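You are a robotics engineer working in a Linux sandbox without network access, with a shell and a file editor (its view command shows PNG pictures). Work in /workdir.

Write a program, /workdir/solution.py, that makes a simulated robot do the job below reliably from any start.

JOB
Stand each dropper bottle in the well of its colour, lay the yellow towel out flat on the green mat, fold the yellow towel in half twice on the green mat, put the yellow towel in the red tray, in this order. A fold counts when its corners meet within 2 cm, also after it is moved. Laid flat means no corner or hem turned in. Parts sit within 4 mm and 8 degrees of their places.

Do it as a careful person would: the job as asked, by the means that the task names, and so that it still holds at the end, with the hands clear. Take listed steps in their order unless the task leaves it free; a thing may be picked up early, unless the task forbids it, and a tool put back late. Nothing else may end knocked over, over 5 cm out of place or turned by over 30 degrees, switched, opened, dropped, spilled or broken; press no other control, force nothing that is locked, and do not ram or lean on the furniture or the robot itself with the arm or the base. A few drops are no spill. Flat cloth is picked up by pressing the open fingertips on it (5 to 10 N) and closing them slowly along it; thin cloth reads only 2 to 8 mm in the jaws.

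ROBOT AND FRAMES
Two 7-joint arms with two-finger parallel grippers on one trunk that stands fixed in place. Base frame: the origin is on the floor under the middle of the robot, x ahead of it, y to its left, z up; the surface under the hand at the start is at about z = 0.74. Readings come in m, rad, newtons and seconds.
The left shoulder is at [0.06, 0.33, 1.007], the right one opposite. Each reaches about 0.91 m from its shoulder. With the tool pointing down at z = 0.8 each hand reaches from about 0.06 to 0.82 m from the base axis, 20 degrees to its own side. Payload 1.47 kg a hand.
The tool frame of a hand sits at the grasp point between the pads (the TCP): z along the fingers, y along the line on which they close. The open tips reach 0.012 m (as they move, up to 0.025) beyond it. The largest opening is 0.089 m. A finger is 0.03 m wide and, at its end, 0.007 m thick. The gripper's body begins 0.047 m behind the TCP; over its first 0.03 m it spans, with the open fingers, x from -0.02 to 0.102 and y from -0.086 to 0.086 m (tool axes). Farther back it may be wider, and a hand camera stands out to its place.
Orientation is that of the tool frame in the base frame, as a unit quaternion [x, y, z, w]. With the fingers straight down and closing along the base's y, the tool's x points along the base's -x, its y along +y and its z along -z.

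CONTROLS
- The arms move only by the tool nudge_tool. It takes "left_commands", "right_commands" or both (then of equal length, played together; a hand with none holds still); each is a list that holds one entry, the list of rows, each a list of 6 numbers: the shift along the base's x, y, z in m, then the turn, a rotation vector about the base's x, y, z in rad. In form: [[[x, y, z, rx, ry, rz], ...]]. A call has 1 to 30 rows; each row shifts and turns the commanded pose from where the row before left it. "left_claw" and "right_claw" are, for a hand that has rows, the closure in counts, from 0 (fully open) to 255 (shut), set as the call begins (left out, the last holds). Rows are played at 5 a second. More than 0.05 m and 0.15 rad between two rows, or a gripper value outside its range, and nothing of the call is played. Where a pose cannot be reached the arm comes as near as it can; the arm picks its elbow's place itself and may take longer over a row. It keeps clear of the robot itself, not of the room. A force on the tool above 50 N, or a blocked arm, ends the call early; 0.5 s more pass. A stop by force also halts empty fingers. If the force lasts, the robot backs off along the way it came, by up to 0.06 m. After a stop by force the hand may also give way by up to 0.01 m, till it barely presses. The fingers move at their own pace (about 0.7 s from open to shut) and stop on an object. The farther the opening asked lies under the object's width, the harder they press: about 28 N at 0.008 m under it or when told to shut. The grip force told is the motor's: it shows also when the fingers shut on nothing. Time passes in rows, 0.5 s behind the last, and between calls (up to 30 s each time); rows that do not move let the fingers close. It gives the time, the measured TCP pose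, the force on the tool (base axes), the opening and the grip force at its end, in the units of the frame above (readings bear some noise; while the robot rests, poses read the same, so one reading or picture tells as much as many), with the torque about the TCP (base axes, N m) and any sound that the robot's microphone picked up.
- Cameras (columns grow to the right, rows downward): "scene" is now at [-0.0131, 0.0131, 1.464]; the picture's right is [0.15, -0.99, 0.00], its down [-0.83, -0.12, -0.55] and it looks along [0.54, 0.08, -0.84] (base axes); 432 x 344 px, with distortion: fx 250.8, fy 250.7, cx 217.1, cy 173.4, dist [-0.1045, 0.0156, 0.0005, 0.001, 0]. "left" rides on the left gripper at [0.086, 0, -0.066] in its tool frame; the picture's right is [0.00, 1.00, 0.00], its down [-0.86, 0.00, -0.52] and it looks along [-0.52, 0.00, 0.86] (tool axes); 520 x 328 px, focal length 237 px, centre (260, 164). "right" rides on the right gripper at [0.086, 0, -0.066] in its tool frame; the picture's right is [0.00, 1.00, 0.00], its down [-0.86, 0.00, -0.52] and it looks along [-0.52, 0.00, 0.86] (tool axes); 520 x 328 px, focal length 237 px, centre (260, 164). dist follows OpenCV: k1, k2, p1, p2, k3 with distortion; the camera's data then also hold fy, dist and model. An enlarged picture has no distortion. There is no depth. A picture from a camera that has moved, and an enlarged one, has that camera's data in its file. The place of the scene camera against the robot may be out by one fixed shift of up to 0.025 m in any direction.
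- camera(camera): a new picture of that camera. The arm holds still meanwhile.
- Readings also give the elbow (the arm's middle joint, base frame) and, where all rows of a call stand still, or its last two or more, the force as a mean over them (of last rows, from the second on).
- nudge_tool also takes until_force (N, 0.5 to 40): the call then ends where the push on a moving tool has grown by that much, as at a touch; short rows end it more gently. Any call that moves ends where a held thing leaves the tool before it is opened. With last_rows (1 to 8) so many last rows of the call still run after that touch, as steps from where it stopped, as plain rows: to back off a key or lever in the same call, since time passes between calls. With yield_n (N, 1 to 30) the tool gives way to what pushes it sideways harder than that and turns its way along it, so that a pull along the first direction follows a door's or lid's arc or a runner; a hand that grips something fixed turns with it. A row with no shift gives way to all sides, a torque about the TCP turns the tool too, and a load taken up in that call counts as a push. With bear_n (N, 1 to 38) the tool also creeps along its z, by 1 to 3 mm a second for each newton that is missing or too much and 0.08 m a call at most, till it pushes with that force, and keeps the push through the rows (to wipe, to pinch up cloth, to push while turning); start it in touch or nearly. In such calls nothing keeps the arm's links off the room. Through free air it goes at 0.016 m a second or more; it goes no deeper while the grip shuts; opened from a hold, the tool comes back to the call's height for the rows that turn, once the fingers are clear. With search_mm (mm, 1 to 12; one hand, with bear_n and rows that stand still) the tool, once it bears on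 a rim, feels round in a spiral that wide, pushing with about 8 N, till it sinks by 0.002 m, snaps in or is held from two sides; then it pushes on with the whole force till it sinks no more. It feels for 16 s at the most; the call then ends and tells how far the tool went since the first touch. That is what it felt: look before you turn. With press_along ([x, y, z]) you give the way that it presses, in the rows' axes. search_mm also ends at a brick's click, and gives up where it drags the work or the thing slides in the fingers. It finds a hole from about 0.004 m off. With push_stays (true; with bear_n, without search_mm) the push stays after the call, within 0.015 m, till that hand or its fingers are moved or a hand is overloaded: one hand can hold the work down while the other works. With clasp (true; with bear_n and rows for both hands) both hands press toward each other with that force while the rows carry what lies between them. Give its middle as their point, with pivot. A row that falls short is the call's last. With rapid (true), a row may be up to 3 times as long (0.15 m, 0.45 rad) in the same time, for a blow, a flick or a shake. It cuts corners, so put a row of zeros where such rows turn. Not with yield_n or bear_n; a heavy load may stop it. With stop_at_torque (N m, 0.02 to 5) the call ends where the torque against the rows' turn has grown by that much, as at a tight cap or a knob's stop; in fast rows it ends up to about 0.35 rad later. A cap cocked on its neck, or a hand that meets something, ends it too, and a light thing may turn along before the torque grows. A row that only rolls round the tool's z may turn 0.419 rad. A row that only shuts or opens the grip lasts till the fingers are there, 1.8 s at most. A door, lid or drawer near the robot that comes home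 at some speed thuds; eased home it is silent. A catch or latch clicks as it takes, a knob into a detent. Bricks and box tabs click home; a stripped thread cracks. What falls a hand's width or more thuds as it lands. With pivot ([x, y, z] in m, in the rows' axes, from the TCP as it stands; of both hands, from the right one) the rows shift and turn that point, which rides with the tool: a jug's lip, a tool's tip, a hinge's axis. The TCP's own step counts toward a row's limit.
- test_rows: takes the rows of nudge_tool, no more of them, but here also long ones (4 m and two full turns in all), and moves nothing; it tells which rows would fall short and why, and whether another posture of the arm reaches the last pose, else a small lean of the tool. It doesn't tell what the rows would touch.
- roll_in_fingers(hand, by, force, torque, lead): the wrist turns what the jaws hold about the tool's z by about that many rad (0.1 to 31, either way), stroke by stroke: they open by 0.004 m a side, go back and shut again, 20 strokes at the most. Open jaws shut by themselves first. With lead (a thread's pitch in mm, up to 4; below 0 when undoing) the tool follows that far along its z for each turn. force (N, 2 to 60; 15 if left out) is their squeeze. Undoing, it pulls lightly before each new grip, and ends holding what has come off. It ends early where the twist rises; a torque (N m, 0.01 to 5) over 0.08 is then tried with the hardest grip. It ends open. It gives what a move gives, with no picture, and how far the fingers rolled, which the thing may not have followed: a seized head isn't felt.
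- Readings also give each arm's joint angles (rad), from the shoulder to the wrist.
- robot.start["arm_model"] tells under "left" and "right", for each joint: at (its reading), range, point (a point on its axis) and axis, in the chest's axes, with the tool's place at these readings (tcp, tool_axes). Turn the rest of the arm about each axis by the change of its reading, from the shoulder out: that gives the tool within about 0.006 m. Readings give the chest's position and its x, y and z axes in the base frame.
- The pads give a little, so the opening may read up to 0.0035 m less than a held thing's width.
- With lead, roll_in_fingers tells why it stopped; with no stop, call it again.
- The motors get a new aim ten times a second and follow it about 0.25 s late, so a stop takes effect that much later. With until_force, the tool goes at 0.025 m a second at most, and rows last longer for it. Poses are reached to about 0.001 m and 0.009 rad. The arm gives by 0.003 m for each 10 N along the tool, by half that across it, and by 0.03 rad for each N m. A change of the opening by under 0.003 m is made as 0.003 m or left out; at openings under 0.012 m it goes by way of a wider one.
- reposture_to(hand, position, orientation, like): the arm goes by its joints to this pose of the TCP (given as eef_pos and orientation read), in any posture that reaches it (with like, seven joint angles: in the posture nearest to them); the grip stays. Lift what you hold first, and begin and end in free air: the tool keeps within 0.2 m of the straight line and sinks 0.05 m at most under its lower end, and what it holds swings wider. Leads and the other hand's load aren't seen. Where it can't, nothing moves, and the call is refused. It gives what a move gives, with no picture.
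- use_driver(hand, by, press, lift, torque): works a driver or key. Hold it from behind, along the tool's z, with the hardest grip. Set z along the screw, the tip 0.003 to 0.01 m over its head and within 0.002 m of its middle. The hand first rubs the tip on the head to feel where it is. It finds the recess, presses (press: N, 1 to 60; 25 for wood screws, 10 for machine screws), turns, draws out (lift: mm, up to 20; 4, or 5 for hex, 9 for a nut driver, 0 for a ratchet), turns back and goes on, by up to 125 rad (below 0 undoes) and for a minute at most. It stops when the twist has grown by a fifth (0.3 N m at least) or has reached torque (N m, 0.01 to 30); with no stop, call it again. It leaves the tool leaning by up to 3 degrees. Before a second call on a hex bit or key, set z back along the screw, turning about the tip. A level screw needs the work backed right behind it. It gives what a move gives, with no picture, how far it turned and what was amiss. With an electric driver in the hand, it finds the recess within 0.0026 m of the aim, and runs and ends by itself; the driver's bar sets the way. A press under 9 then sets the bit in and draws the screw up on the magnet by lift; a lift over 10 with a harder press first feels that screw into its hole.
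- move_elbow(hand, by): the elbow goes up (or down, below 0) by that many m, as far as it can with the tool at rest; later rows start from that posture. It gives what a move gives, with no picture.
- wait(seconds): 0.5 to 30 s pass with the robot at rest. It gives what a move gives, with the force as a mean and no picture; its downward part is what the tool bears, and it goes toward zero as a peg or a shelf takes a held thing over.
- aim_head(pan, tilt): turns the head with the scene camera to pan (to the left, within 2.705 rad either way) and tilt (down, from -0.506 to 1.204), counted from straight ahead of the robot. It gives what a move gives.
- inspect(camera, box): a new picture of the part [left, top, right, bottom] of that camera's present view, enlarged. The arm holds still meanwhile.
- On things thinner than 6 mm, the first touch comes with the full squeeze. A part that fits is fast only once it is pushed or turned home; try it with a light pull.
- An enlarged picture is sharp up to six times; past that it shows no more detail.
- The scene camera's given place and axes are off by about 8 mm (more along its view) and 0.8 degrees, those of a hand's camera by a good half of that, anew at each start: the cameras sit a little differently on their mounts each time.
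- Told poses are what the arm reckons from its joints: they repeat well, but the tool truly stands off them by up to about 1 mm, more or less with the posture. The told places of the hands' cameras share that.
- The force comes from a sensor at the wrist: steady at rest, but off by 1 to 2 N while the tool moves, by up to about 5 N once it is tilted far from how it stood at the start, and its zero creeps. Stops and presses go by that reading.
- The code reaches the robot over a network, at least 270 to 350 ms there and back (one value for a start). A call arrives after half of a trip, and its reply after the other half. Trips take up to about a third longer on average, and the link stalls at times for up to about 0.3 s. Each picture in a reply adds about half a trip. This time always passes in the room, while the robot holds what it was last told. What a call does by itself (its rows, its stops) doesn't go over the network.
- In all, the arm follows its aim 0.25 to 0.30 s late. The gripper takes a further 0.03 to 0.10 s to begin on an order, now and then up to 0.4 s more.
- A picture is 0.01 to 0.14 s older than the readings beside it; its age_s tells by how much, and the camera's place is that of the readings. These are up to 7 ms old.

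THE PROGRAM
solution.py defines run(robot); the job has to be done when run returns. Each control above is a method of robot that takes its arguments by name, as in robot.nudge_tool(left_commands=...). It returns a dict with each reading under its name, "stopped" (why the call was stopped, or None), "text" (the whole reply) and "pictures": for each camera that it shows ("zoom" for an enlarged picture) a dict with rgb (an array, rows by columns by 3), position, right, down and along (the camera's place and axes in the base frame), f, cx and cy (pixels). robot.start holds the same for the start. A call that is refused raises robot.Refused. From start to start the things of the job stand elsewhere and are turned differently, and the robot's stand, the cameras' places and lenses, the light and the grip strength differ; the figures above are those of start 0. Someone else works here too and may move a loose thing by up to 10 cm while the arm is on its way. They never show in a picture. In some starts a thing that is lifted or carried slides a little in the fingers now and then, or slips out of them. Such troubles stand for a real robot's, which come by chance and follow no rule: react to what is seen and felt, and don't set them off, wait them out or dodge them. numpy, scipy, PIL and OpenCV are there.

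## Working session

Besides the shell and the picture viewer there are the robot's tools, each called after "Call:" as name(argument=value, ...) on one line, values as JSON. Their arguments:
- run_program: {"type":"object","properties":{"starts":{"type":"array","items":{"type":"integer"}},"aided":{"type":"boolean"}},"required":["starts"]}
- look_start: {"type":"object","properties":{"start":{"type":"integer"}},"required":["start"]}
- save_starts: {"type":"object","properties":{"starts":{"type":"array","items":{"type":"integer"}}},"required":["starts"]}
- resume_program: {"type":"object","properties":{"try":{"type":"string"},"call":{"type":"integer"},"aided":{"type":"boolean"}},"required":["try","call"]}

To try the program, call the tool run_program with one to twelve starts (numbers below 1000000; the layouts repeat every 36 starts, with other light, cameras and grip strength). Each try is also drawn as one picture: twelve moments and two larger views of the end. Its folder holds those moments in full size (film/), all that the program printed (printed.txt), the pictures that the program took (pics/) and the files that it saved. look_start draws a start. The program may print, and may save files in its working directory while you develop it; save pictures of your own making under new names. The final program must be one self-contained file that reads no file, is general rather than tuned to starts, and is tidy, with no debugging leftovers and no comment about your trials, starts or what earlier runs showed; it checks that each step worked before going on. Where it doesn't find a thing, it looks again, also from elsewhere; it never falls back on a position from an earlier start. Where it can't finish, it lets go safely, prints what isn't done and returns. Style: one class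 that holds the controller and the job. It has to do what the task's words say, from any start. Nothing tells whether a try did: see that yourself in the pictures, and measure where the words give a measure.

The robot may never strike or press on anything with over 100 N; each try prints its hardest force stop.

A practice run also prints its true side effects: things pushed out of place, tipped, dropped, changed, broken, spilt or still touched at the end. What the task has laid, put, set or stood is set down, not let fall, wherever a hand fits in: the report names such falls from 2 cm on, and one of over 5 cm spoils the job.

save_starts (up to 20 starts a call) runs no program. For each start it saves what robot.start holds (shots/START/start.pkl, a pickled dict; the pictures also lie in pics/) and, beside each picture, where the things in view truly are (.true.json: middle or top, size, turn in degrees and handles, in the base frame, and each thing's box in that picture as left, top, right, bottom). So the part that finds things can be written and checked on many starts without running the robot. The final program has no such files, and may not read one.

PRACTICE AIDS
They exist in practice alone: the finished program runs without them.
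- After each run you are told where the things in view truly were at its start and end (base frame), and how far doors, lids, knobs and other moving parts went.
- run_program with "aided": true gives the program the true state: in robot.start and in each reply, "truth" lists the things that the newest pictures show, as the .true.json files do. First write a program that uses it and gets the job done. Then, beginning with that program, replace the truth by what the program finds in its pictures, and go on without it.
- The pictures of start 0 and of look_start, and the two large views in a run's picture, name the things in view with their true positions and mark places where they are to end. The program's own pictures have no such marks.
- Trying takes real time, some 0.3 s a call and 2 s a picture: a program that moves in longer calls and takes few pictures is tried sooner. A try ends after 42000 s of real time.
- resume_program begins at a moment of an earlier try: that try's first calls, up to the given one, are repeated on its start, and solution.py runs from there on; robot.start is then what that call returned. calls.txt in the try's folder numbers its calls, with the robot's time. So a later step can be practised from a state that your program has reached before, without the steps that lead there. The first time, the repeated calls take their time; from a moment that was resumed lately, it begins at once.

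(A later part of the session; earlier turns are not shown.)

View /workdir/dev/m0.png

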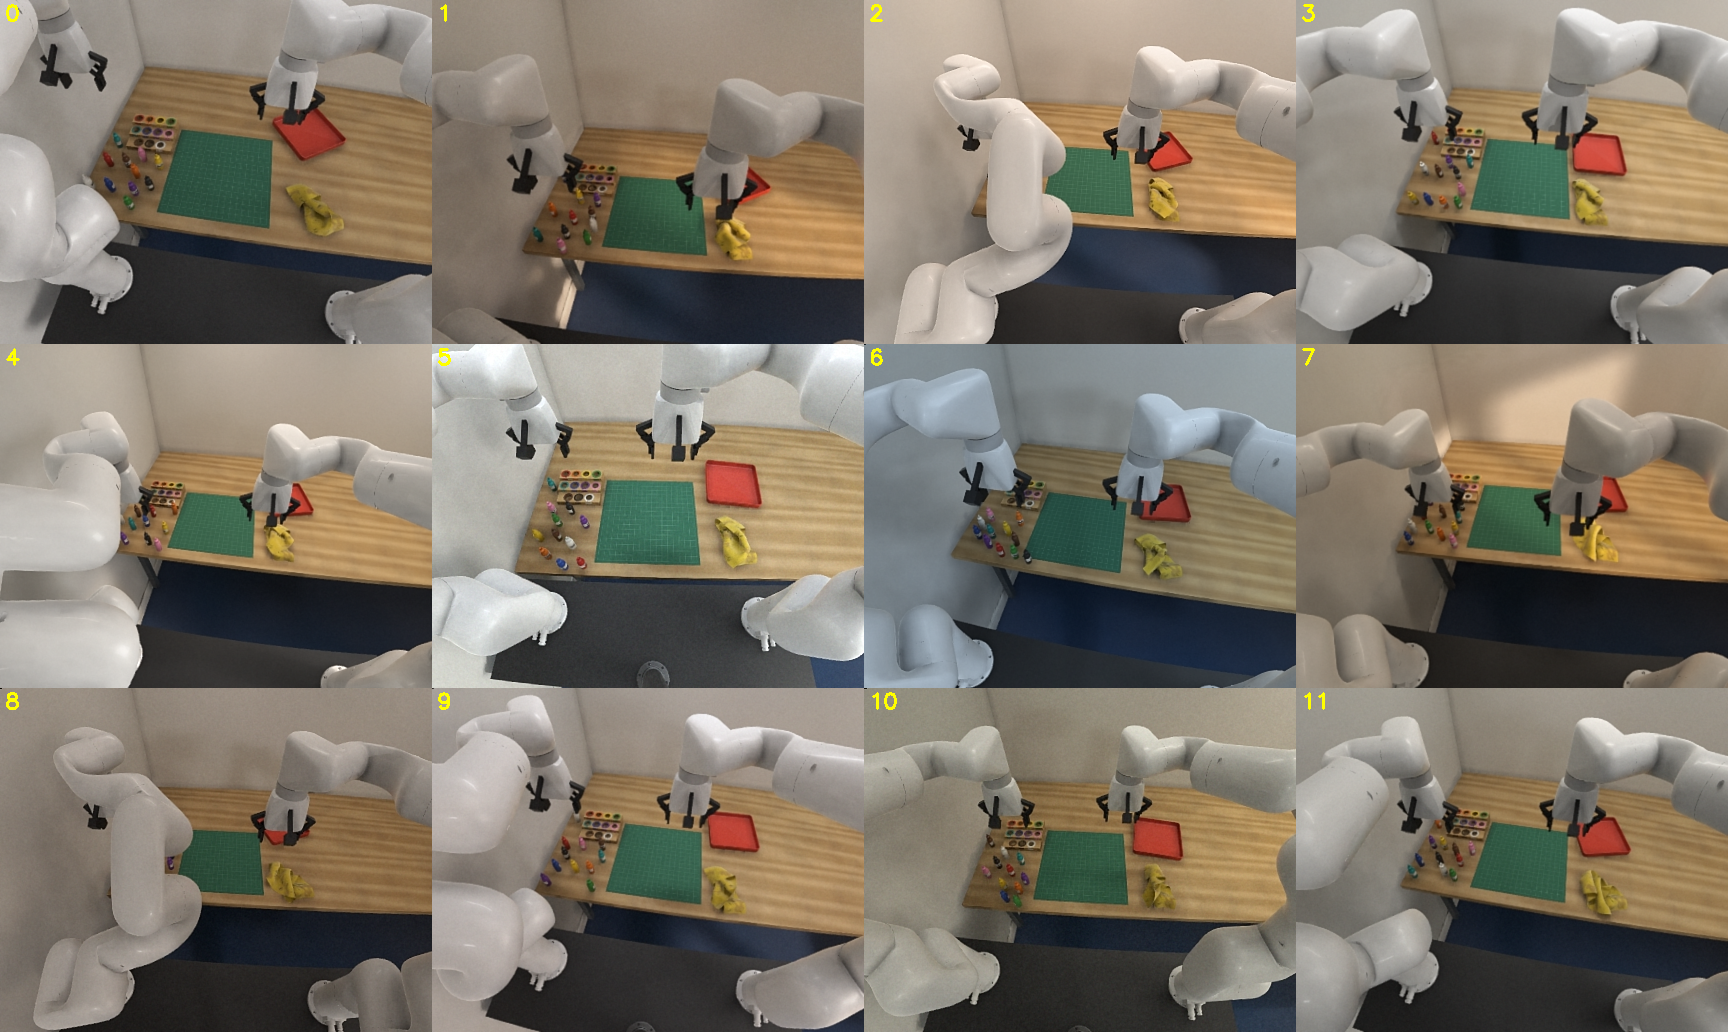

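View /workdir/dev/m1.png

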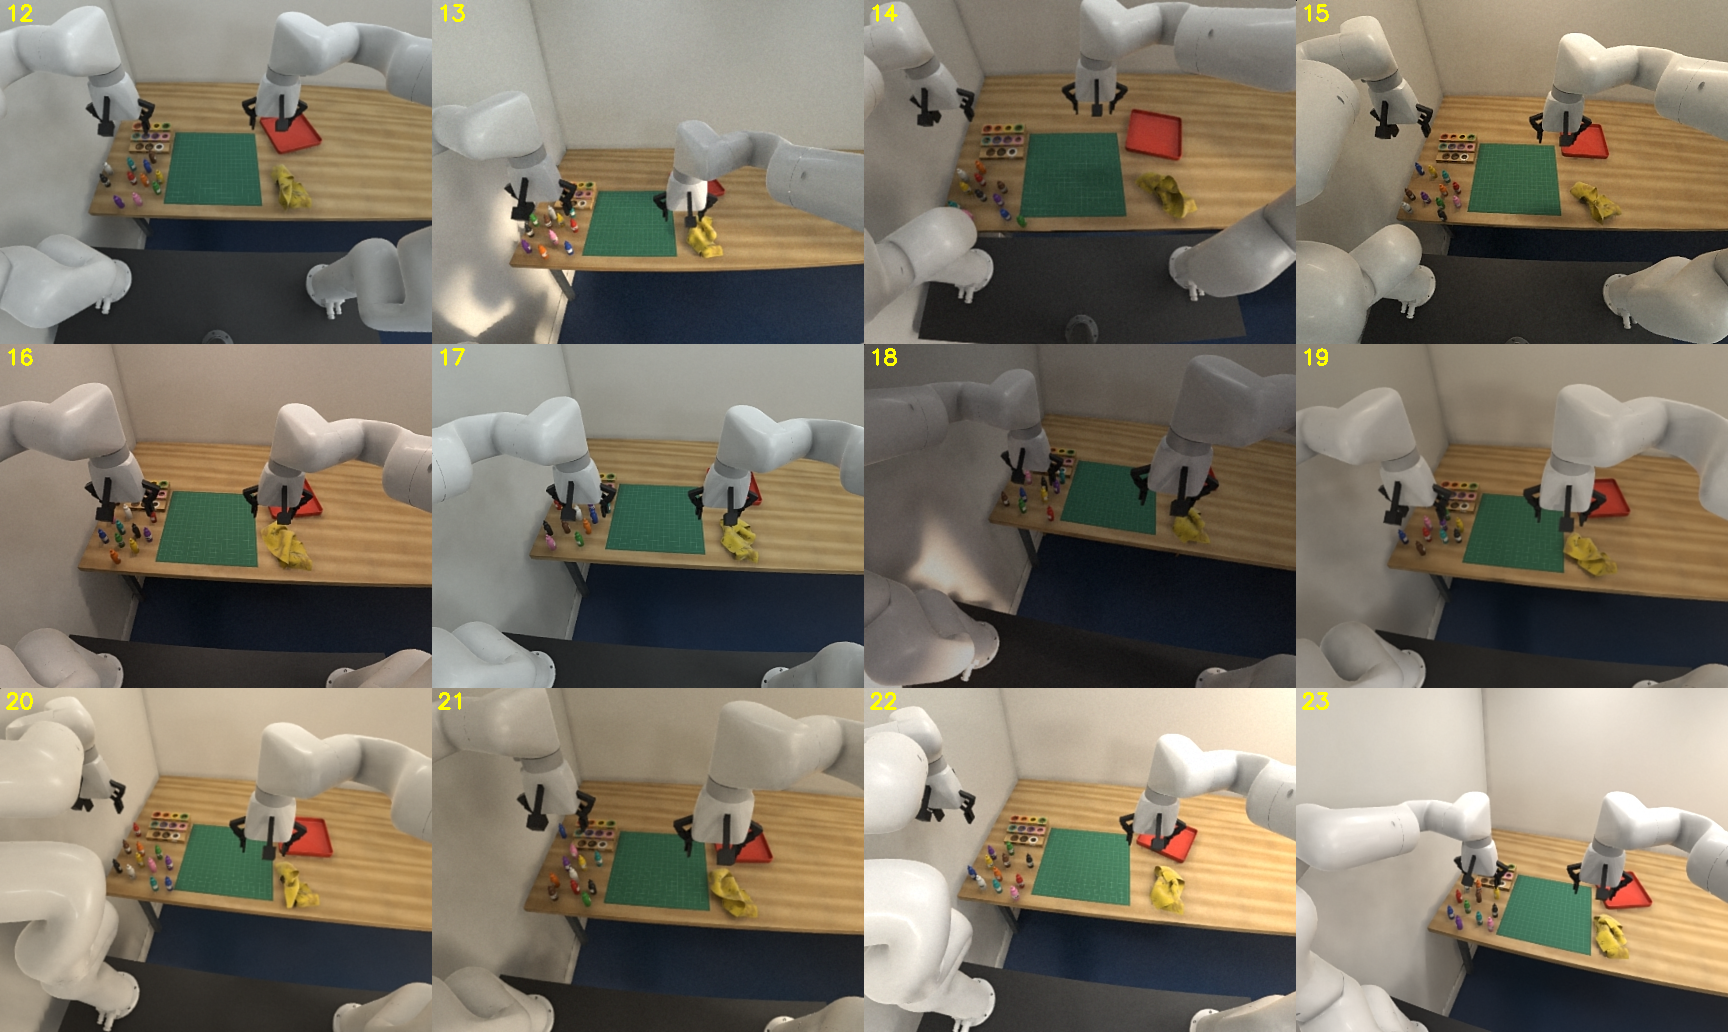

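```bash
cd /workdir; cat > solution.py <<'E'
import numpy as np, time, pickle
from scipy.spatial.transform import Rotation as R

def run(robot):
    st = robot.start
    T = {}
    for t in st['truth']:
        T.setdefault(t['name'], {}).update(t)
    print(list(T))
    last = [st]
    def pose(h):
        return np.array(last[0][h+'_eef_pos']), R.from_quat(last[0][h+'_orientation'])
    def go(h, p, r, **kw):
        p0, r0 = pose(h)
        d = np.array(p)-p0; w = (r*r0.inv()).as_rotvec()
        n = int(max(np.linalg.norm(d)/0.04, np.linalg.norm(w)/0.12))+1
        rows = [[*(d/n), *(w/n)]]*n
        t0=time.time()
        o = robot.nudge_tool(**{h+'_commands': [rows]}, **kw)
        print(o['text'], list(o['pictures']), list(o.keys()), time.time()-t0)
        last[0] = o
        return o
    down = R.from_quat([0,1,0,0])
    mat = np.array(T['green mat']['top'])
    stand = mat+np.array([0.12,0.275,0])
    tilt = R.from_rotvec([0,0.54,0])*down
    def cam_at(h, c, r):
        return go(h, np.array(c)-r.apply([0.086,0,-0.066]), r)
    cam_at('left', [stand[0]-0.15,stand[1],1.1], tilt)
    o=robot.camera(camera='left'); print(o['text'])
    cam_at('left', [stand[0],stand[1],1.0], tilt)
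    robot.camera(camera='left')
    o=robot.inspect(camera='left', box=[160,84,360,244]); print(o['text'], {k:(v if k!='rgb' else v.shape) for k,v in o['pictures']['zoom'].items()})
    cam_at('left', [stand[0]-0.2,stand[1],0.98], down)
    robot.camera(camera='left')
    robot.inspect(camera='left', box=[130,0,390,164])
    robot.inspect(camera='left', box=[130,100,390,264])
    tw = T['yellow towel']['centre']
    cam_at('right', [tw[0],tw[1],1.0], tilt)
    robot.camera(camera='right')
    robot.inspect(camera='right', box=[130,80,390,244])
    robot.inspect(camera='right', box=[0,0,520,328])
    o=robot.inspect(camera='scene', box=[150,100,350,260])
    print(o['truth'])
    print(robot.test_rows(right_commands=[[[0.6,0,0,0,0,0]]])['text'])
    print([a for a in dir(robot) if not a.startswith('_')])
E
```

```text
(no output)
```

Call:
run_program(starts=[0], aided=true)

```text
start 0: the program ran to its end; ended at 14 s after 15 calls; force stops 0; side effects: none; picture: runs/003_start0/film.png
truly, at the start (base frame, m): red dropper bottle middle [0.434, 0.471, 0.778], turned 129.0 degrees; orange dropper bottle middle [0.402, 0.359, 0.778], turned 118.0 degrees; yellow dropper bottle middle [0.45, 0.289, 0.778], turned -50.0 degrees; green dropper bottle middle [0.285, 0.342, 0.778], turned -100.0 degrees; teal dropper bottle middle [0.523, 0.469, 0.778], turned 25.0 degrees; blue dropper bottle middle [0.337, 0.426, 0.778], turned 87.0 degrees; purple dropper bottle middle [0.336, 0.343, 0.778], turned 2.0 degrees; pink dropper bottle middle [0.473, 0.356, 0.778], turned 156.0 degrees; brown dropper bottle middle [0.441, 0.404, 0.778], turned -90.0 degrees; black dropper bottle middle [0.363, 0.297, 0.778], turned -128.0 degrees; white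 dropper bottle middle [0.334, 0.503, 0.778], turned 18.0 degrees; yellow towel middle [0.359, -0.244, 0.759], its own corners [[0.313, -0.342, 0.742], [0.366, -0.305, 0.741], [0.362, -0.2, 0.741], [0.278, -0.277, 0.748]], 18% lying open; green mat top [0.46, 0.075, 0.742], turned -90.0 degrees; red tray top [0.7, -0.244, 0.744], turned -57.0 degrees; bottle stand middle [0.58, 0.35, 0.767], turned -90.0 degrees; red tray middle [0.7, -0.244, 0.754], turned -57.0 degrees
truly, at the end (base frame, m): red dropper bottle middle [0.434, 0.471, 0.778], turned 129.0 degrees; orange dropper bottle middle [0.402, 0.359, 0.778], turned 118.0 degrees; yellow dropper bottle middle [0.45, 0.289, 0.778], turned -50.0 degrees; teal dropper bottle middle [0.523, 0.469, 0.778], turned 25.0 degrees; blue dropper bottle middle [0.337, 0.426, 0.778], turned 87.0 degrees; pink dropper bottle middle [0.473, 0.356, 0.778], turned 156.0 degrees; brown dropper bottle middle [0.441, 0.404, 0.778], turned -90.0 degrees; black dropper bottle middle [0.363, 0.297, 0.778], turned -128.0 degrees; white dropper bottle middle [0.334, 0.503, 0.778], turned 18.0 degrees; yellow towel middle [0.359, -0.244, 0.759], its own corners [[0.313, -0.342, 0.742], [0.366, -0.305, 0.741], [0.362, -0.2, 0.741], [0.278, -0.277, 0.748]], 18% lying open; green mat top [0.46, 0.075, 0.742], turned -90.0 degrees; red tray top [0.7, -0.244, 0.744], turned -57.0 degrees; bottle stand middle [0.58, 0.35, 0.767], turned -90.0 degrees; red tray middle [0.7, -0.244, 0.754], turned -57.0 degrees
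29.0, 'tilt': 0, 'foot_top_z': [0.74, 0.817]}, {'name': 'orange dropper bottle', 'centre': [0.402, 0.359, 0.778], 'size': [0.025, 0.025, 0.077], 'yaw': 118.0, 'tilt': 0, 'foot_top_z': [0.74, 0.817]}, {'name': 'yellow dropper bottle', 'centre': [0.45, 0.289, 0.778], 'size': [0.025, 0.025, 0.077], 'yaw': -50.0, 'tilt': 0, 'foot_top_z': [0.74, 0.817]}, {'name': 'green dropper bottle', 'centre': [0.285, 0.342, 0.778], 'size': [0.025, 0.025, 0.077], 'yaw': -100.0, 'tilt': 0, 'foot_top_z': [0.74, 0.817]}, {'name': 'teal dropper bottle', 'centre': [0.523, 0.469, 0.778], 'size': [0.025, 0.025, 0.077], 'yaw': 25.0, 'tilt': 0, 'foot_top_z': [0.74, 0.817]}, {'name': 'blue dropper bottle', 'centre': [0.337, 0.426, 0.778], 'size': [0.025, 0.025, 0.077], 'yaw': 87.0, 'tilt': 0, 'foot_top_z': [0.74, 0.817]}, {'name': 'purple dropper bottle', 'centre': [0.336, 0.343, 0.778], 'size': [0.025, 0.025, 0.077], 'yaw': 2.0, 'tilt': 0, 'foot_top_z': [0.74, 0.817]}, {'name': 'pink dropper bottle', 'centre': [0.473, 0.356, 0.778], 'size': [0.025, 0.025, 0.077], 'yaw': 156.0, 'tilt': 0, 'foot_top_z': [0.74, 0.817]}, {'name': 'brown dropper bottle', 'centre': [0.441, 0.404, 0.778], 'size': [0.025, 0.025, 0.077], 'yaw': -90.0, 'tilt': 0, 'foot_top_z': [0.74, 0.817]}, {'name': 'black dropper bottle', 'centre': [0.363, 0.297, 0.778], 'size': [0.025, 0.025, 0.077], 'yaw': -128.0, 'tilt': 0, 'foot_top_z': [0.74, 0.817]}, {'name': 'white dropper bottle', 'centre': [0.334, 0.503, 0.778], 'size': [0.025, 0.025, 0.077], 'yaw': 18.0, 'tilt': 0, 'foot_top_z': [0.74, 0.817]}, {'name': 'yellow towel', 'centre': [0.359, -0.244, 0.759], 'corners': [[0.446, -0.198, 0.747], [0.429, -0.154, 0.751], [0.28, -0.248, 0.747], [0.313, -0.342, 0.742]], 'top_z': 0.813, 'own_corners': [[0.313, -0.342, 0.742], [0.366, -0.305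, 0.741], [0.362, -0.2, 0.741], [0.278, -0.277, 0.748]], 'lies_open': 0.18}, {'name': 'green mat', 'top': [0.46, 0.075, 0.742], 'size': [0.36, 0.36], 'yaw': -90.0}, {'name': 'red tray', 'top': [0.7, -0.244, 0.744], 'size': [0.208, 0.208], 'yaw': -57.0}, {'name': 'bottle stand', 'centre': [0.58, 0.35, 0.767], 'size': [0.17, 0.138, 0.054], 'yaw': -90.0, 'tilt': 0, 'foot_top_z': [0.74, 0.794]}, {'name': 'red tray', 'centre': [0.7, -0.244, 0.754], 'size': [0.216, 0.216, 0.028], 'yaw': -57.0, 'tilt': 0, 'foot_top_z': [0.74, 0.768]}]
right hand would fall short: row 1 (row 1: the arm is stretched; short by 0.373 m and 0.0 rad; no clear posture reaches the last pose from here)
['Refused', 'start']
```

```bash
cd /workdir; ls -R runs/003_start0; cat runs/003_start0/calls.txt; cut -c1-900 runs/003_start0/printed.txt | head -80
```

```text
runs/003_start0:
calls.txt
film
film.png
pics
printed.txt
solution.py

runs/003_start0/film:
00_0s.png
01_0s.png
02_5s.png
03_5s.png
04_5s.png
05_5s.png
06_11s.png
07_11s.png
08_11s.png
09_11s.png
10_14s.png
11_14s.png

runs/003_start0/pics:
000_left.json
000_left.png
000_right.json
000_right.png
000_scene.json
000_scene.png
002_left.json
002_left.png
004_left.json
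004_left.png
006_zoom.json
006_zoom.png
008_left.json
008_left.png
009_zoom.json
009_zoom.png
010_zoom.json
010_zoom.png
013_right.json
013_right.png
014_zoom.json
014_zoom.png
015_zoom.json
015_zoom.png
016_zoom.json
016_zoom.png
1 2.7 s nudge_tool
2 3.0 s camera
3 4.9 s nudge_tool
4 5.3 s camera
5 5.8 s inspect
6 7.9 s nudge_tool
7 8.2 s camera
8 8.7 s inspect
9 9.1 s inspect
10 11.5 s nudge_tool
11 11.8 s camera
12 12.2 s inspect
13 12.6 s inspect
14 13.3 s inspect
15 13.8 s test_rows
['red dropper bottle', 'orange dropper bottle', 'yellow dropper bottle', 'green dropper bottle', 'teal dropper bottle', 'blue dropper bottle', 'purple dropper bottle', 'pink dropper bottle', 'brown dropper bottle', 'black dropper bottle', 'white dropper bottle', 'yellow towel', 'green mat', 'red tray', 'bottle stand']
time: 2.7
left_eef_pos: [0.4698, 0.35, 0.9992]
left_orientation: [0.001, 0.964, 0.003, -0.266]
left_ft_force: [-0.5, 0.6, 1.2]
left_ft_torque: [-0.08, -0.16, 0.04]
left_width: 0.0889
left_grip_force: 0.1
left_joint angles: [-2.131, -0.911, 1.539, 1.581, 0.581, 2.025, 2.473]
left_elbow: [0.2272, 0.163, 1.1878]
right_eef_pos: [0.4574, -0.0696, 1.044]
right_orientation: [0.0, 1.0, 0.0, 0.001]
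right_ft_force: [0.0, -0.2, 0.0]
right_ft_torque: [0.03, 0.0, 0.0]
right_width: 0.0889
right_grip_force: 0.1
right_joint angles: [0.511, -0.016, 0.068, 1.838, 0.002, 1.318, -2.562]
right_elbow: [0.0999, -0.304, 1.301]
left joints allow a turn about the tool's z of: [6.109, -1.047]
chest position: [-0.0002, 0.0, 1.0071]
chest axes: [[1.0, 0.0, 0.0], [0.0, 1.0, 0.0], [0.0, 0.0, 1.0]]
head pan, tilt: [0.147, 0.99] [] ['stopped', 'text', 'time', 'left_eef_pos', 'left_orientation', 'left_ft_force', 'left_ft_torque', 'left_width', 'left_grip_force', 'left_joint angles', 'left_elbow', 'right_eef_pos', 'right_orientation', 'right_ft_force', 'right_ft_torque', 'right_width', 'right_grip_force', 'right_joint angles', 'right_elbow', "left joints allow a turn about the tool's z of", 'chest position', 'chest axes', 'head pan, tilt', 'truth', 'pictures'] 5.943455934524536
taken
time: 4.9
left_eef_pos: [0.6199, 0.3495, 0.8996]
left_orientation: [-0.002, 0.964, 0.0, -0.267]
left_ft_force: [-1.0, 0.4, 1.2]
left_ft_torque: [-0.05, -0.24, 0.03]
left_width: 0.0889
left_grip_force: 0.1
left_joint angles: [-2.806, -1.216, 1.927, 0.695, 0.892, 2.14, 2.777]
left_elbow: [0.3421, 0.2843, 1.091]
right_eef_pos: [0.4574, -0.0698, 1.044]
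right_orientation: [0.0, 1.0, 0.0, 0.001]
right_ft_force: [0.0, -0.2, 0.0]
right_ft_torque: [0.04, 0.0, 0.0]
right_width: 0.0889
right_grip_force: 0.1
right_joint angles: [0.51, -0.016, 0.068, 1.838, 0.002, 1.318, -2.562]
right_elbow: [0.0999, -0.304, 1.301]
left joints allow a turn about the tool's z of: [5.934, -0.175]
chest position: [-0.0002, -0.0001, 1.0071]
chest axes: [[1.0, 0.0, 0.0], [0.0, 1.0, 0.0001], [0.0, -0.0001, 1.0]]
head pan, tilt: [0.147, 0.99] [] ['stopped', 'text', 'time', 'left_eef_pos', 'left_orientation', 'left_ft_force', 'left_ft_torque', 'left_width', 'left_grip_force', 'left_joint angles', 'left_elbow', 'right_eef_pos', 'right_orientation', 'right_ft_force', 'right_ft_torque', 'right_width', 'right_grip_force', 'right_joint angles', 'right_elbow', "left joints allow a turn about the tool's z of", 'chest position', 'chest axes', 'head pan, tilt', 'truth', 'pictures'] 4.034916162490845
2.05 times; it has an f, cx and cy of its own {'position': array([0.5789, 0.3498, 1.0017]), 'right': array([-0.0066,  1.    , -0.0018]), 'down': array([1.    , 0.0066, 0.0031]), 'along': array([ 0.0031, -0.0017, -1.    ]), 'f': 486.2, 'cx': 260.0, 'cy': 164.0, 'age_s': 0.021, 'rgb': (328, 520, 3)}
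time: 7.9
left_eef_pos: [0.4663, 0.3506, 0.9144]
left_orientation: [0.003, 1.0, -0.004, 0.001]
left_ft_force: [-0.1, -0.3, -0.1]
left_ft_torque: [0.03, 0.0, 0.0]
left_width: 0.0889
left_grip_force: 0.0
left_joint angles: [-1.665, -1.068, 1.283, 2.267, 1.016, 1.457, 2.302]
left_elbow: [0.1331, 0.0859, 1.1611]
right_eef_pos: [0.4574, -0.0698, 1.0438]
right_orientation: [0.0, 1.0, 0.0, 0.0]
right_ft_force: [0.3, -0.2, 0.1]
right_ft_torque: [0.04, 0.06, 0.0]
right_width: 0.0889
right_grip_force: 0.0
right_joint angles: [0.51, -0.014, 0.068, 1.836, 0.002, 1.319, -2.562]
right_elbow: [0.0999, -0.303, 1.301]
left joints allow a turn about the tool's z of: [5.934, -0.873]
chest position: [-0.0003, -0.0001, 1.0071]
chest axes: [[1.0, 0.0001, 0.0001], [-0.0001, 1.0, 0.0001], [-0.0001, -0.0001, 1.0]]
head pan, tilt: [0.147, 0.99] [] ['stopped', 'text', 'time', 'left_eef_pos', 'left_orientation', 'left_ft_force', 'left_ft_torque', 'left_width', 'left_grip_force', 'left_joint angles', 'left_elbow', 'right_eef_pos', 'right_orientation', 'right_ft_force', 'right_ft_torque', 'right_width', 'right_grip_force', 'right_joint angles', 'right_elbow', "left joints allow a turn about the tool's z of", 'chest position', 'chest axes', 'head pan, tilt', 'truth', 'pictures'] 4.747437238693237
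time: 11.5
left_eef_pos: [0.4663, 0.3507, 0.9135]
left_orientation: [0.004, 1.0, -0.004, -0.001]
left_ft_force: [-0.1, 0.1, 0.1]
left_ft_torque: [-0.01, 0.0, -0.01]
left_width: 0.0889
left_grip_force: 0.1
left_joint angles: [-1.667, -1.068, 1.286, 2.265, 1.014, 1.459, 2.306]
left_elbow: [0.134, 0.0862, 1.1609]
right_eef_pos: [0.3981, -0.2439, 0.8991]
right_orientation: [0.0, 0.964, 0.002, -0.266]
right_ft_force: [0.0, -0.6, 0.6]
right_ft_torque: [0.08, -0.04, -0.05]
right_width: 0.0889
```

View /workdir/runs/003_start0/film.png

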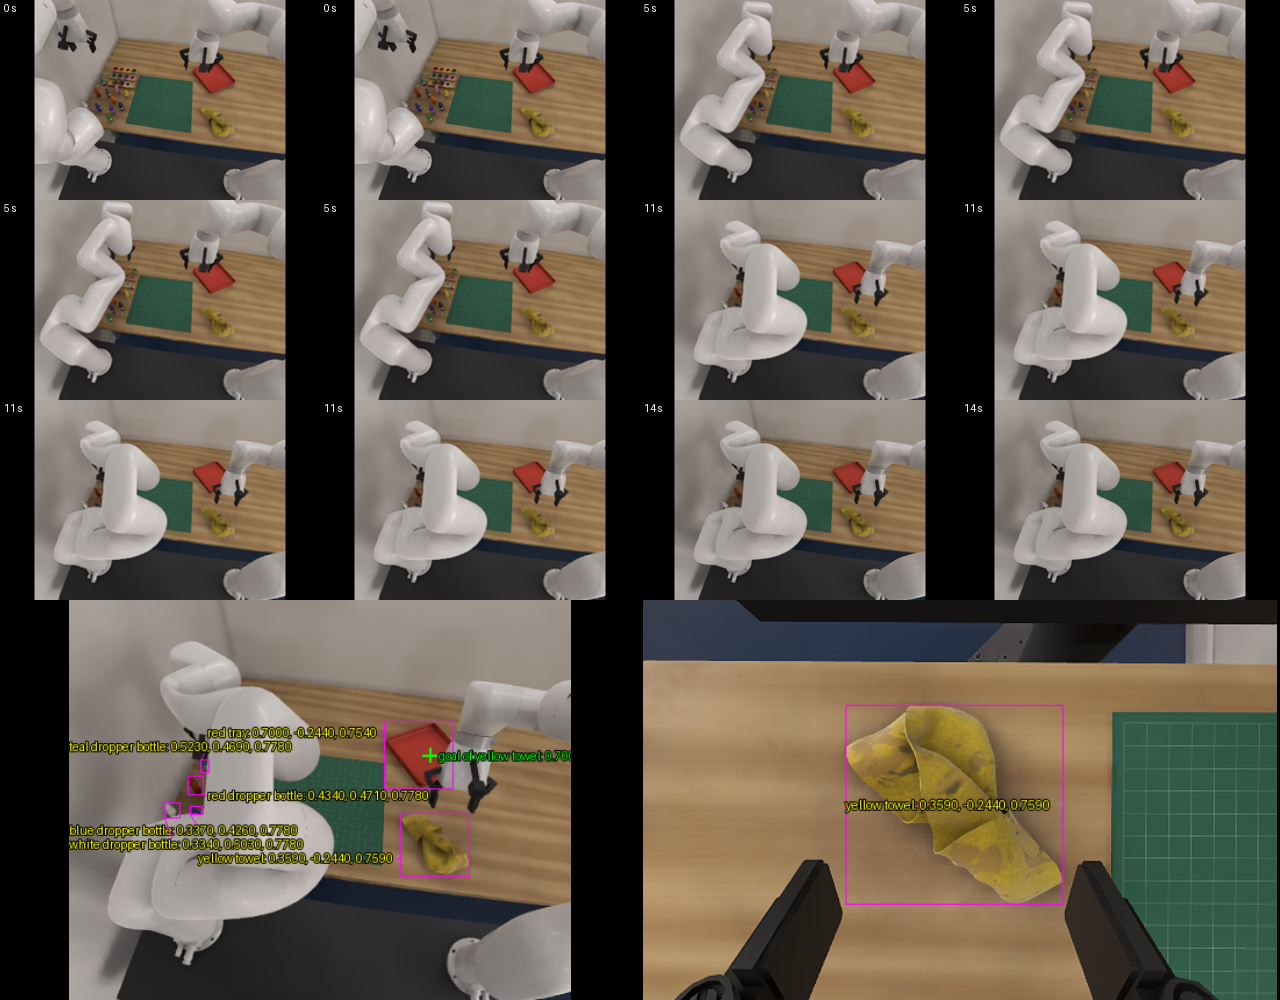

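```bash
cd /workdir; cat > dev/tile.py <<'E'
import sys, cv2, numpy as np, os
def tile(files, out, cols=3, scale=1.0):
    ims=[]
    for f in files:
        im=cv2.imread(f) if isinstance(f,str) else f
        if scale!=1: im=cv2.resize(im,None,fx=scale,fy=scale,interpolation=cv2.INTER_AREA if scale<1 else cv2.INTER_CUBIC)
        if isinstance(f,str): cv2.putText(im,os.path.basename(f)[:-4],(3,12),0,0.4,(255,255,0),1)
        ims.append(im)
    h=max(i.shape[0] for i in ims); w=max(i.shape[1] for i in ims)
    rows=(len(ims)+cols-1)//cols
    M=np.zeros((rows*h,cols*w,3),np.uint8)
    for k,i in enumerate(ims): M[k//cols*h:k//cols*h+i.shape[0],k%cols*w:k%cols*w+i.shape[1]]=i
    cv2.imwrite(out,M)
if __name__=='__main__':
    tile(sys.argv[4:],sys.argv[1],int(sys.argv[2]),float(sys.argv[3]))
E
cd runs/003_start0/pics; python3 /workdir/dev/tile.py /workdir/dev/v.png 3 1 002_left.png 004_left.png 006_zoom.png 008_left.png 009_zoom.png 010_zoom.png 013_right.png 014_zoom.png 016_zoom.png; tail -c 1500 ../printed.txt | head -c 300; cat 016_zoom.json 015_zoom.json
```

```text
.473, 0.356, 0.778], 'size': [0.025, 0.025, 0.077], 'yaw': 156.0, 'tilt': 0, 'foot_top_z': [0.74, 0.817]}, {'name': 'brown dropper bottle', 'centre': [0.441, 0.404, 0.778], 'size': [0.025, 0.025, 0.077], 'yaw': -90.0, 'tilt': 0, 'foot_top_z': [0.74, 0.817]}, {'name': 'black dropper bottle', 'centre'{"position": [-0.0131, 0.013, 1.464], "right": [0.1453, -0.9894, 0.0], "down": [-0.8265, -0.1214, -0.5497], "along": [0.5439, 0.0799, -0.8354], "f": 516.2, "cx": 143.9, "cy": 157.1, "age_s": 0.03}{"position": [0.3586, -0.2434, 0.9996], "right": [-0.0027, 1.0, 0.0019], "down": [1.0, 0.0027, 0.0064], "along": [0.0064, 0.0019, -1.0], "f": 237.2, "cx": 260.0, "cy": 164.0, "age_s": 0.024}
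```

View /workdir/dev/v.png

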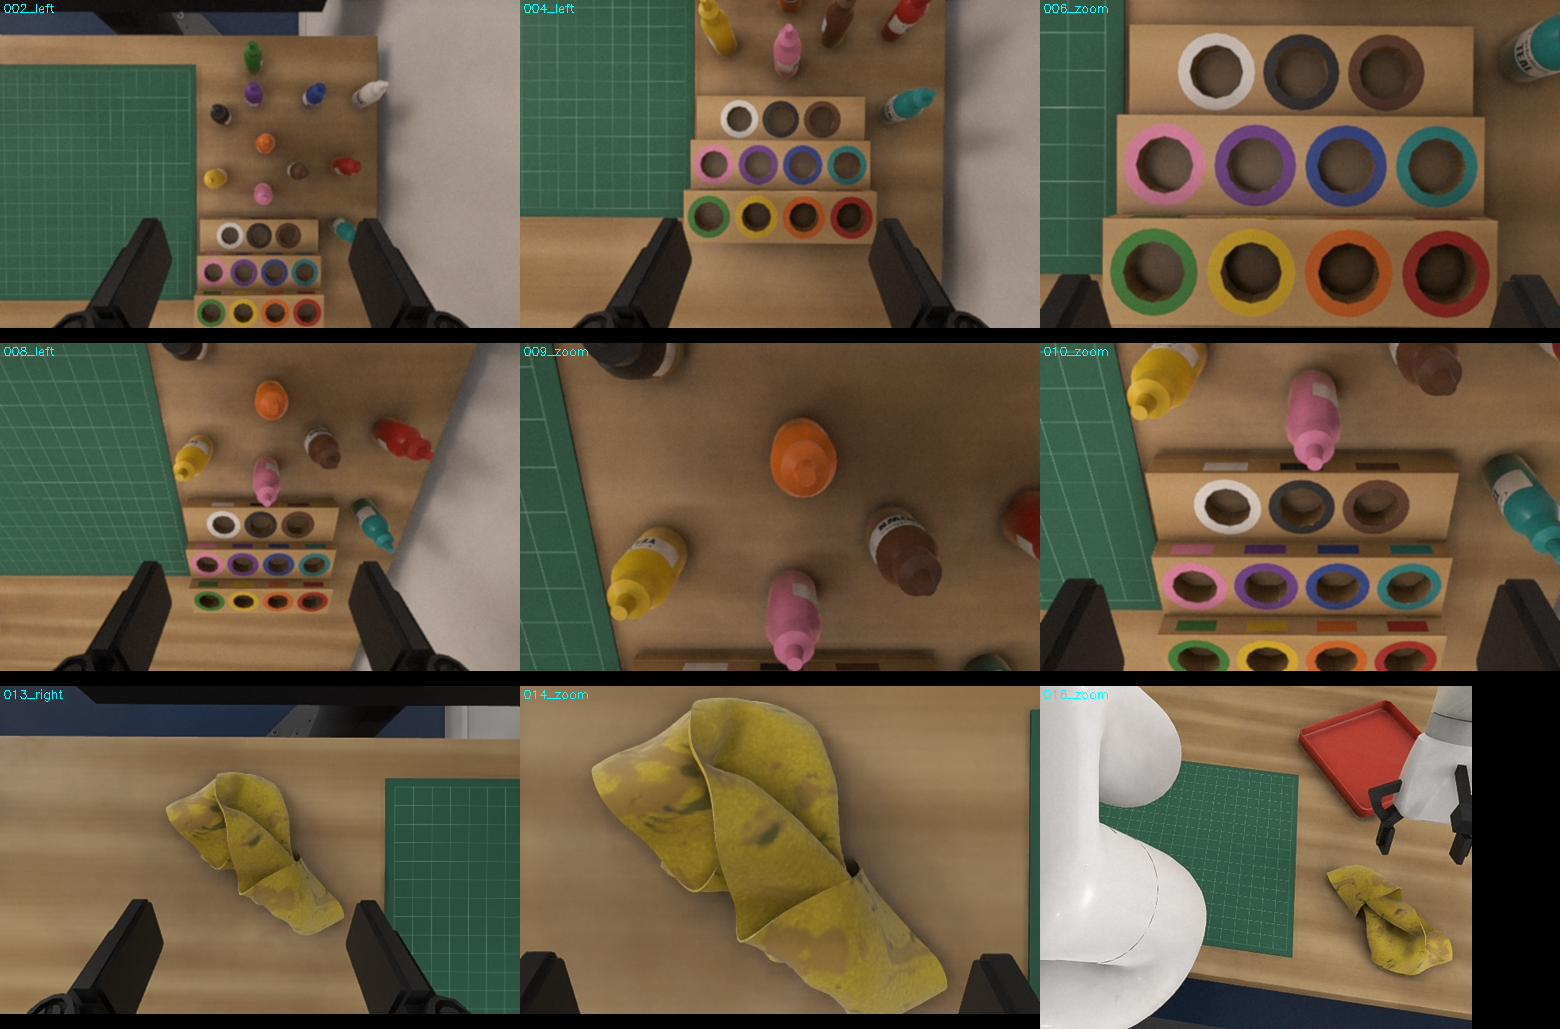

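```bash
cd /workdir
cat > dev/lib.py <<'E'
import numpy as np, time, pickle, cv2
from scipy.spatial.transform import Rotation as R, Slerp
DOWN = R.from_quat([0,1,0,0])
CAM = np.array([0.086,0,-0.066])
def ori(yaw=0., tilt=0., roll=0.):
    "tool down, leaning so it points towards heading yaw by tilt; roll about its own z"
    return R.from_rotvec([0,0,yaw])*R.from_rotvec([0,-tilt,0])*DOWN*R.from_rotvec([0,0,roll])
class Bot:
    def __init__(s, robot):
        s.r = robot; s.st = robot.start; s.T = {}; s.n = 0
        s.cmd = {}
        s.note(robot.start)
        for h in ('left','right'): s.sync(h)
        s.t0 = time.time()
    def sync(s,h): s.cmd[h] = s.pose(h)
    def note(s,o):
        if 'left_eef_pos' in o: s.st = o
        for t in o.get('truth',[]) or []:
            s.T.setdefault(t['name'],{}).update(t)
        return o
    def call(s, name, **kw):
        s.n += 1
        return s.note(getattr(s.r,name)(**kw))
    def pose(s,h): return np.array(s.st[h+'_eef_pos']), R.from_quat(s.st[h+'_orientation'])
    def say(s,msg,h=None):
        t=s.T.get('yellow towel',{})
        out=f"[{s.n} t={s.st['time']:.0f} real={time.time()-s.t0:.0f}] {msg}"
        for k in ([h] if h else ['left','right']):
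            out+=f" | {k[0]} {s.st[k+'_eef_pos']} F{s.st[k+'_ft_force']} w{s.st[k+'_width']} el{np.round(s.st[k+'_elbow'],2).tolist()}"
        if s.st.get('stopped'): out+=f" STOP {s.st['stopped']}"
        print(out)
    def towel(s):
        t=s.T['yellow towel']; print('    towel',t['centre'],'own',t['own_corners'],'open',t['lies_open'],'top',t['top_z'], {k:v for k,v in t.items() if k not in ('name','centre','own_corners','lies_open','top_z','corners','box')})
        return np.array(t['own_corners'])
    def move(s, left=None, right=None, speed=0.2, turn=0.6, claw=None, hold=0, **kw):
        "left/right: list of (pos, rot|None) waypoints, same count"
        ways={h:w for h,w in (('left',left),('right',right)) if w is not None}
        ways={h:(w if isinstance(w,list) else [w]) for h,w in ways.items()}
        rows={h:[] for h in ways}; cur={h:s.cmd[h] for h in ways}
        for i in range(len(next(iter(ways.values())))):
            seg={}; n=1
            for h in ways:
                p,r=ways[h][i]; p0,r0=cur[h]
                p=p0 if p is None else np.array(p,float); r=r0 if r is None else r
                d=p-p0; w=(r*r0.inv()).as_rotvec(); seg[h]=np.r_[d,w]; cur[h]=(p,r)
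                n=max(n,int(np.ceil(np.linalg.norm(d)/(speed*0.2)-1e-6)),int(np.ceil(np.linalg.norm(w)/(turn*0.2)-1e-6)))
            for h in ways: rows[h]+=[(seg[h]/n).tolist()]*n
        for h in ways: rows[h]+=[[0.]*6]*hold
        N=len(next(iter(rows.values())))
        for k in range(0,N,30):
            a={h+'_commands':[rows[h][k:k+30]] for h in ways}
            if claw is not None:
                for h in ways:
                    c=claw.get(h) if isinstance(claw,dict) else claw
                    if c is not None: a[h+'_claw']=int(c)
            o=s.call('nudge_tool',**a,**kw)
            if o['stopped']: break
        for h in ways:
            if o['stopped'] or 'bear_n' in kw or np.linalg.norm(s.pose(h)[0]-cur[h][0])>0.01: s.sync(h)
            else: s.cmd[h]=cur[h]
        return o
    def go(s,h,p,r=None,**kw): return s.move(**{h:(p,r)},**kw)
    def rel(s,h,d,**kw): return s.go(h,s.cmd[h][0]+np.array(d),**kw)
    def claw(s,h,c,rows=1,**kw):
        hs=[h] if isinstance(h,str) else h
        a={}
        for k in hs: a[k+'_commands']=[[[0.]*6]*rows]; a[k+'_claw']=int(c)
        return s.call('nudge_tool',**a,**kw)
    def pic(s,c): return s.call('camera',camera=c)['pictures'][c]
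    def zoom(s,c,box): return s.call('inspect',camera=c,box=[int(b) for b in box])['pictures']['zoom']
    def cam_at(s,h,c,r,**kw): return s.go(h,np.array(c)-r.apply(CAM),r,**kw)
    def scene_zoom(s,pt,half=90):
        p=s.r.start['pictures']['scene'] if 'scene' in s.r.start.get('pictures',{}) else s.pic('scene')
        d=np.array(pt)-p['position']; u=p['cx']+p['f']*d@p['right']/(d@p['along']); v=p['cy']+p['f']*d@p['down']/(d@p['along'])
        u=np.clip(u,half*1.25,432-half*1.25); v=np.clip(v,half,344-half)
        return s.zoom('scene',[u-half*1.25,v-half,u+half*1.25,v+half])
def counts(w): return int(np.clip(round(255*(1-w/0.089)),0,255))
E
cat > dev/e1.py <<'E'
def run(robot):
    b=Bot(robot)
    mat=np.array(b.T['green mat']['top']); c=b.towel(); tw=np.array(b.T['yellow towel']['centre'])
    b.move(left=([mat[0]-0.1,0.3,1.05],ori()),right=([tw[0],tw[1],0.9],ori()),claw={'right':counts(0.06)})
    b.say('above')
    b.pic('right')
    b.go('right',[tw[0],tw[1],0.80]); b.say('low','right')
    o=b.go('right',[tw[0],tw[1],0.74],until_force=4,speed=0.05); b.say('touch','right'); print(o['text'][-400:])
    b.claw('right',255,rows=3); b.say('shut','right'); b.towel()
    b.pic('right')
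    b.go('right',[tw[0],tw[1],1.15]); b.say('up','right'); b.towel()
    b.go('right',[mat[0],mat[1]-0.05,1.15],hold=5); b.say('over mat','right'); b.towel()
    b.scene_zoom([mat[0],mat[1],0.95],120); b.towel()
    # shake
    rows=[[0,0,0.08,0,0,0],[0,0,0,0,0,0],[0,0,-0.12,0,0,0],[0,0,0,0,0,0],[0,0,0.12,0,0,0],[0,0,0,0,0,0],[0,0,-0.08,0,0,0],[0,0,0,0,0,0]]*2
    b.call('nudge_tool',right_commands=[rows],rapid=True); b.say('shaken','right'); b.towel()
    b.scene_zoom([mat[0],mat[1],0.95],120); b.towel()
    # lay down by dragging
    b.move(right=[([mat[0],mat[1]+0.12,1.10],None),([mat[0],mat[1]+0.1,0.95],None),([mat[0],mat[1]-0.16,0.77],None)]); b.say('laid','right'); b.towel()
    b.claw('right',0); b.cam_at('right',[mat[0],mat[1],1.1],ori(0,-0.3)); b.say('look','right')
    b.pic('right'); b.towel()
    b.scene_zoom(mat,70)
E
cat dev/lib.py dev/e1.py > solution.py
```

```text
(no output)
```

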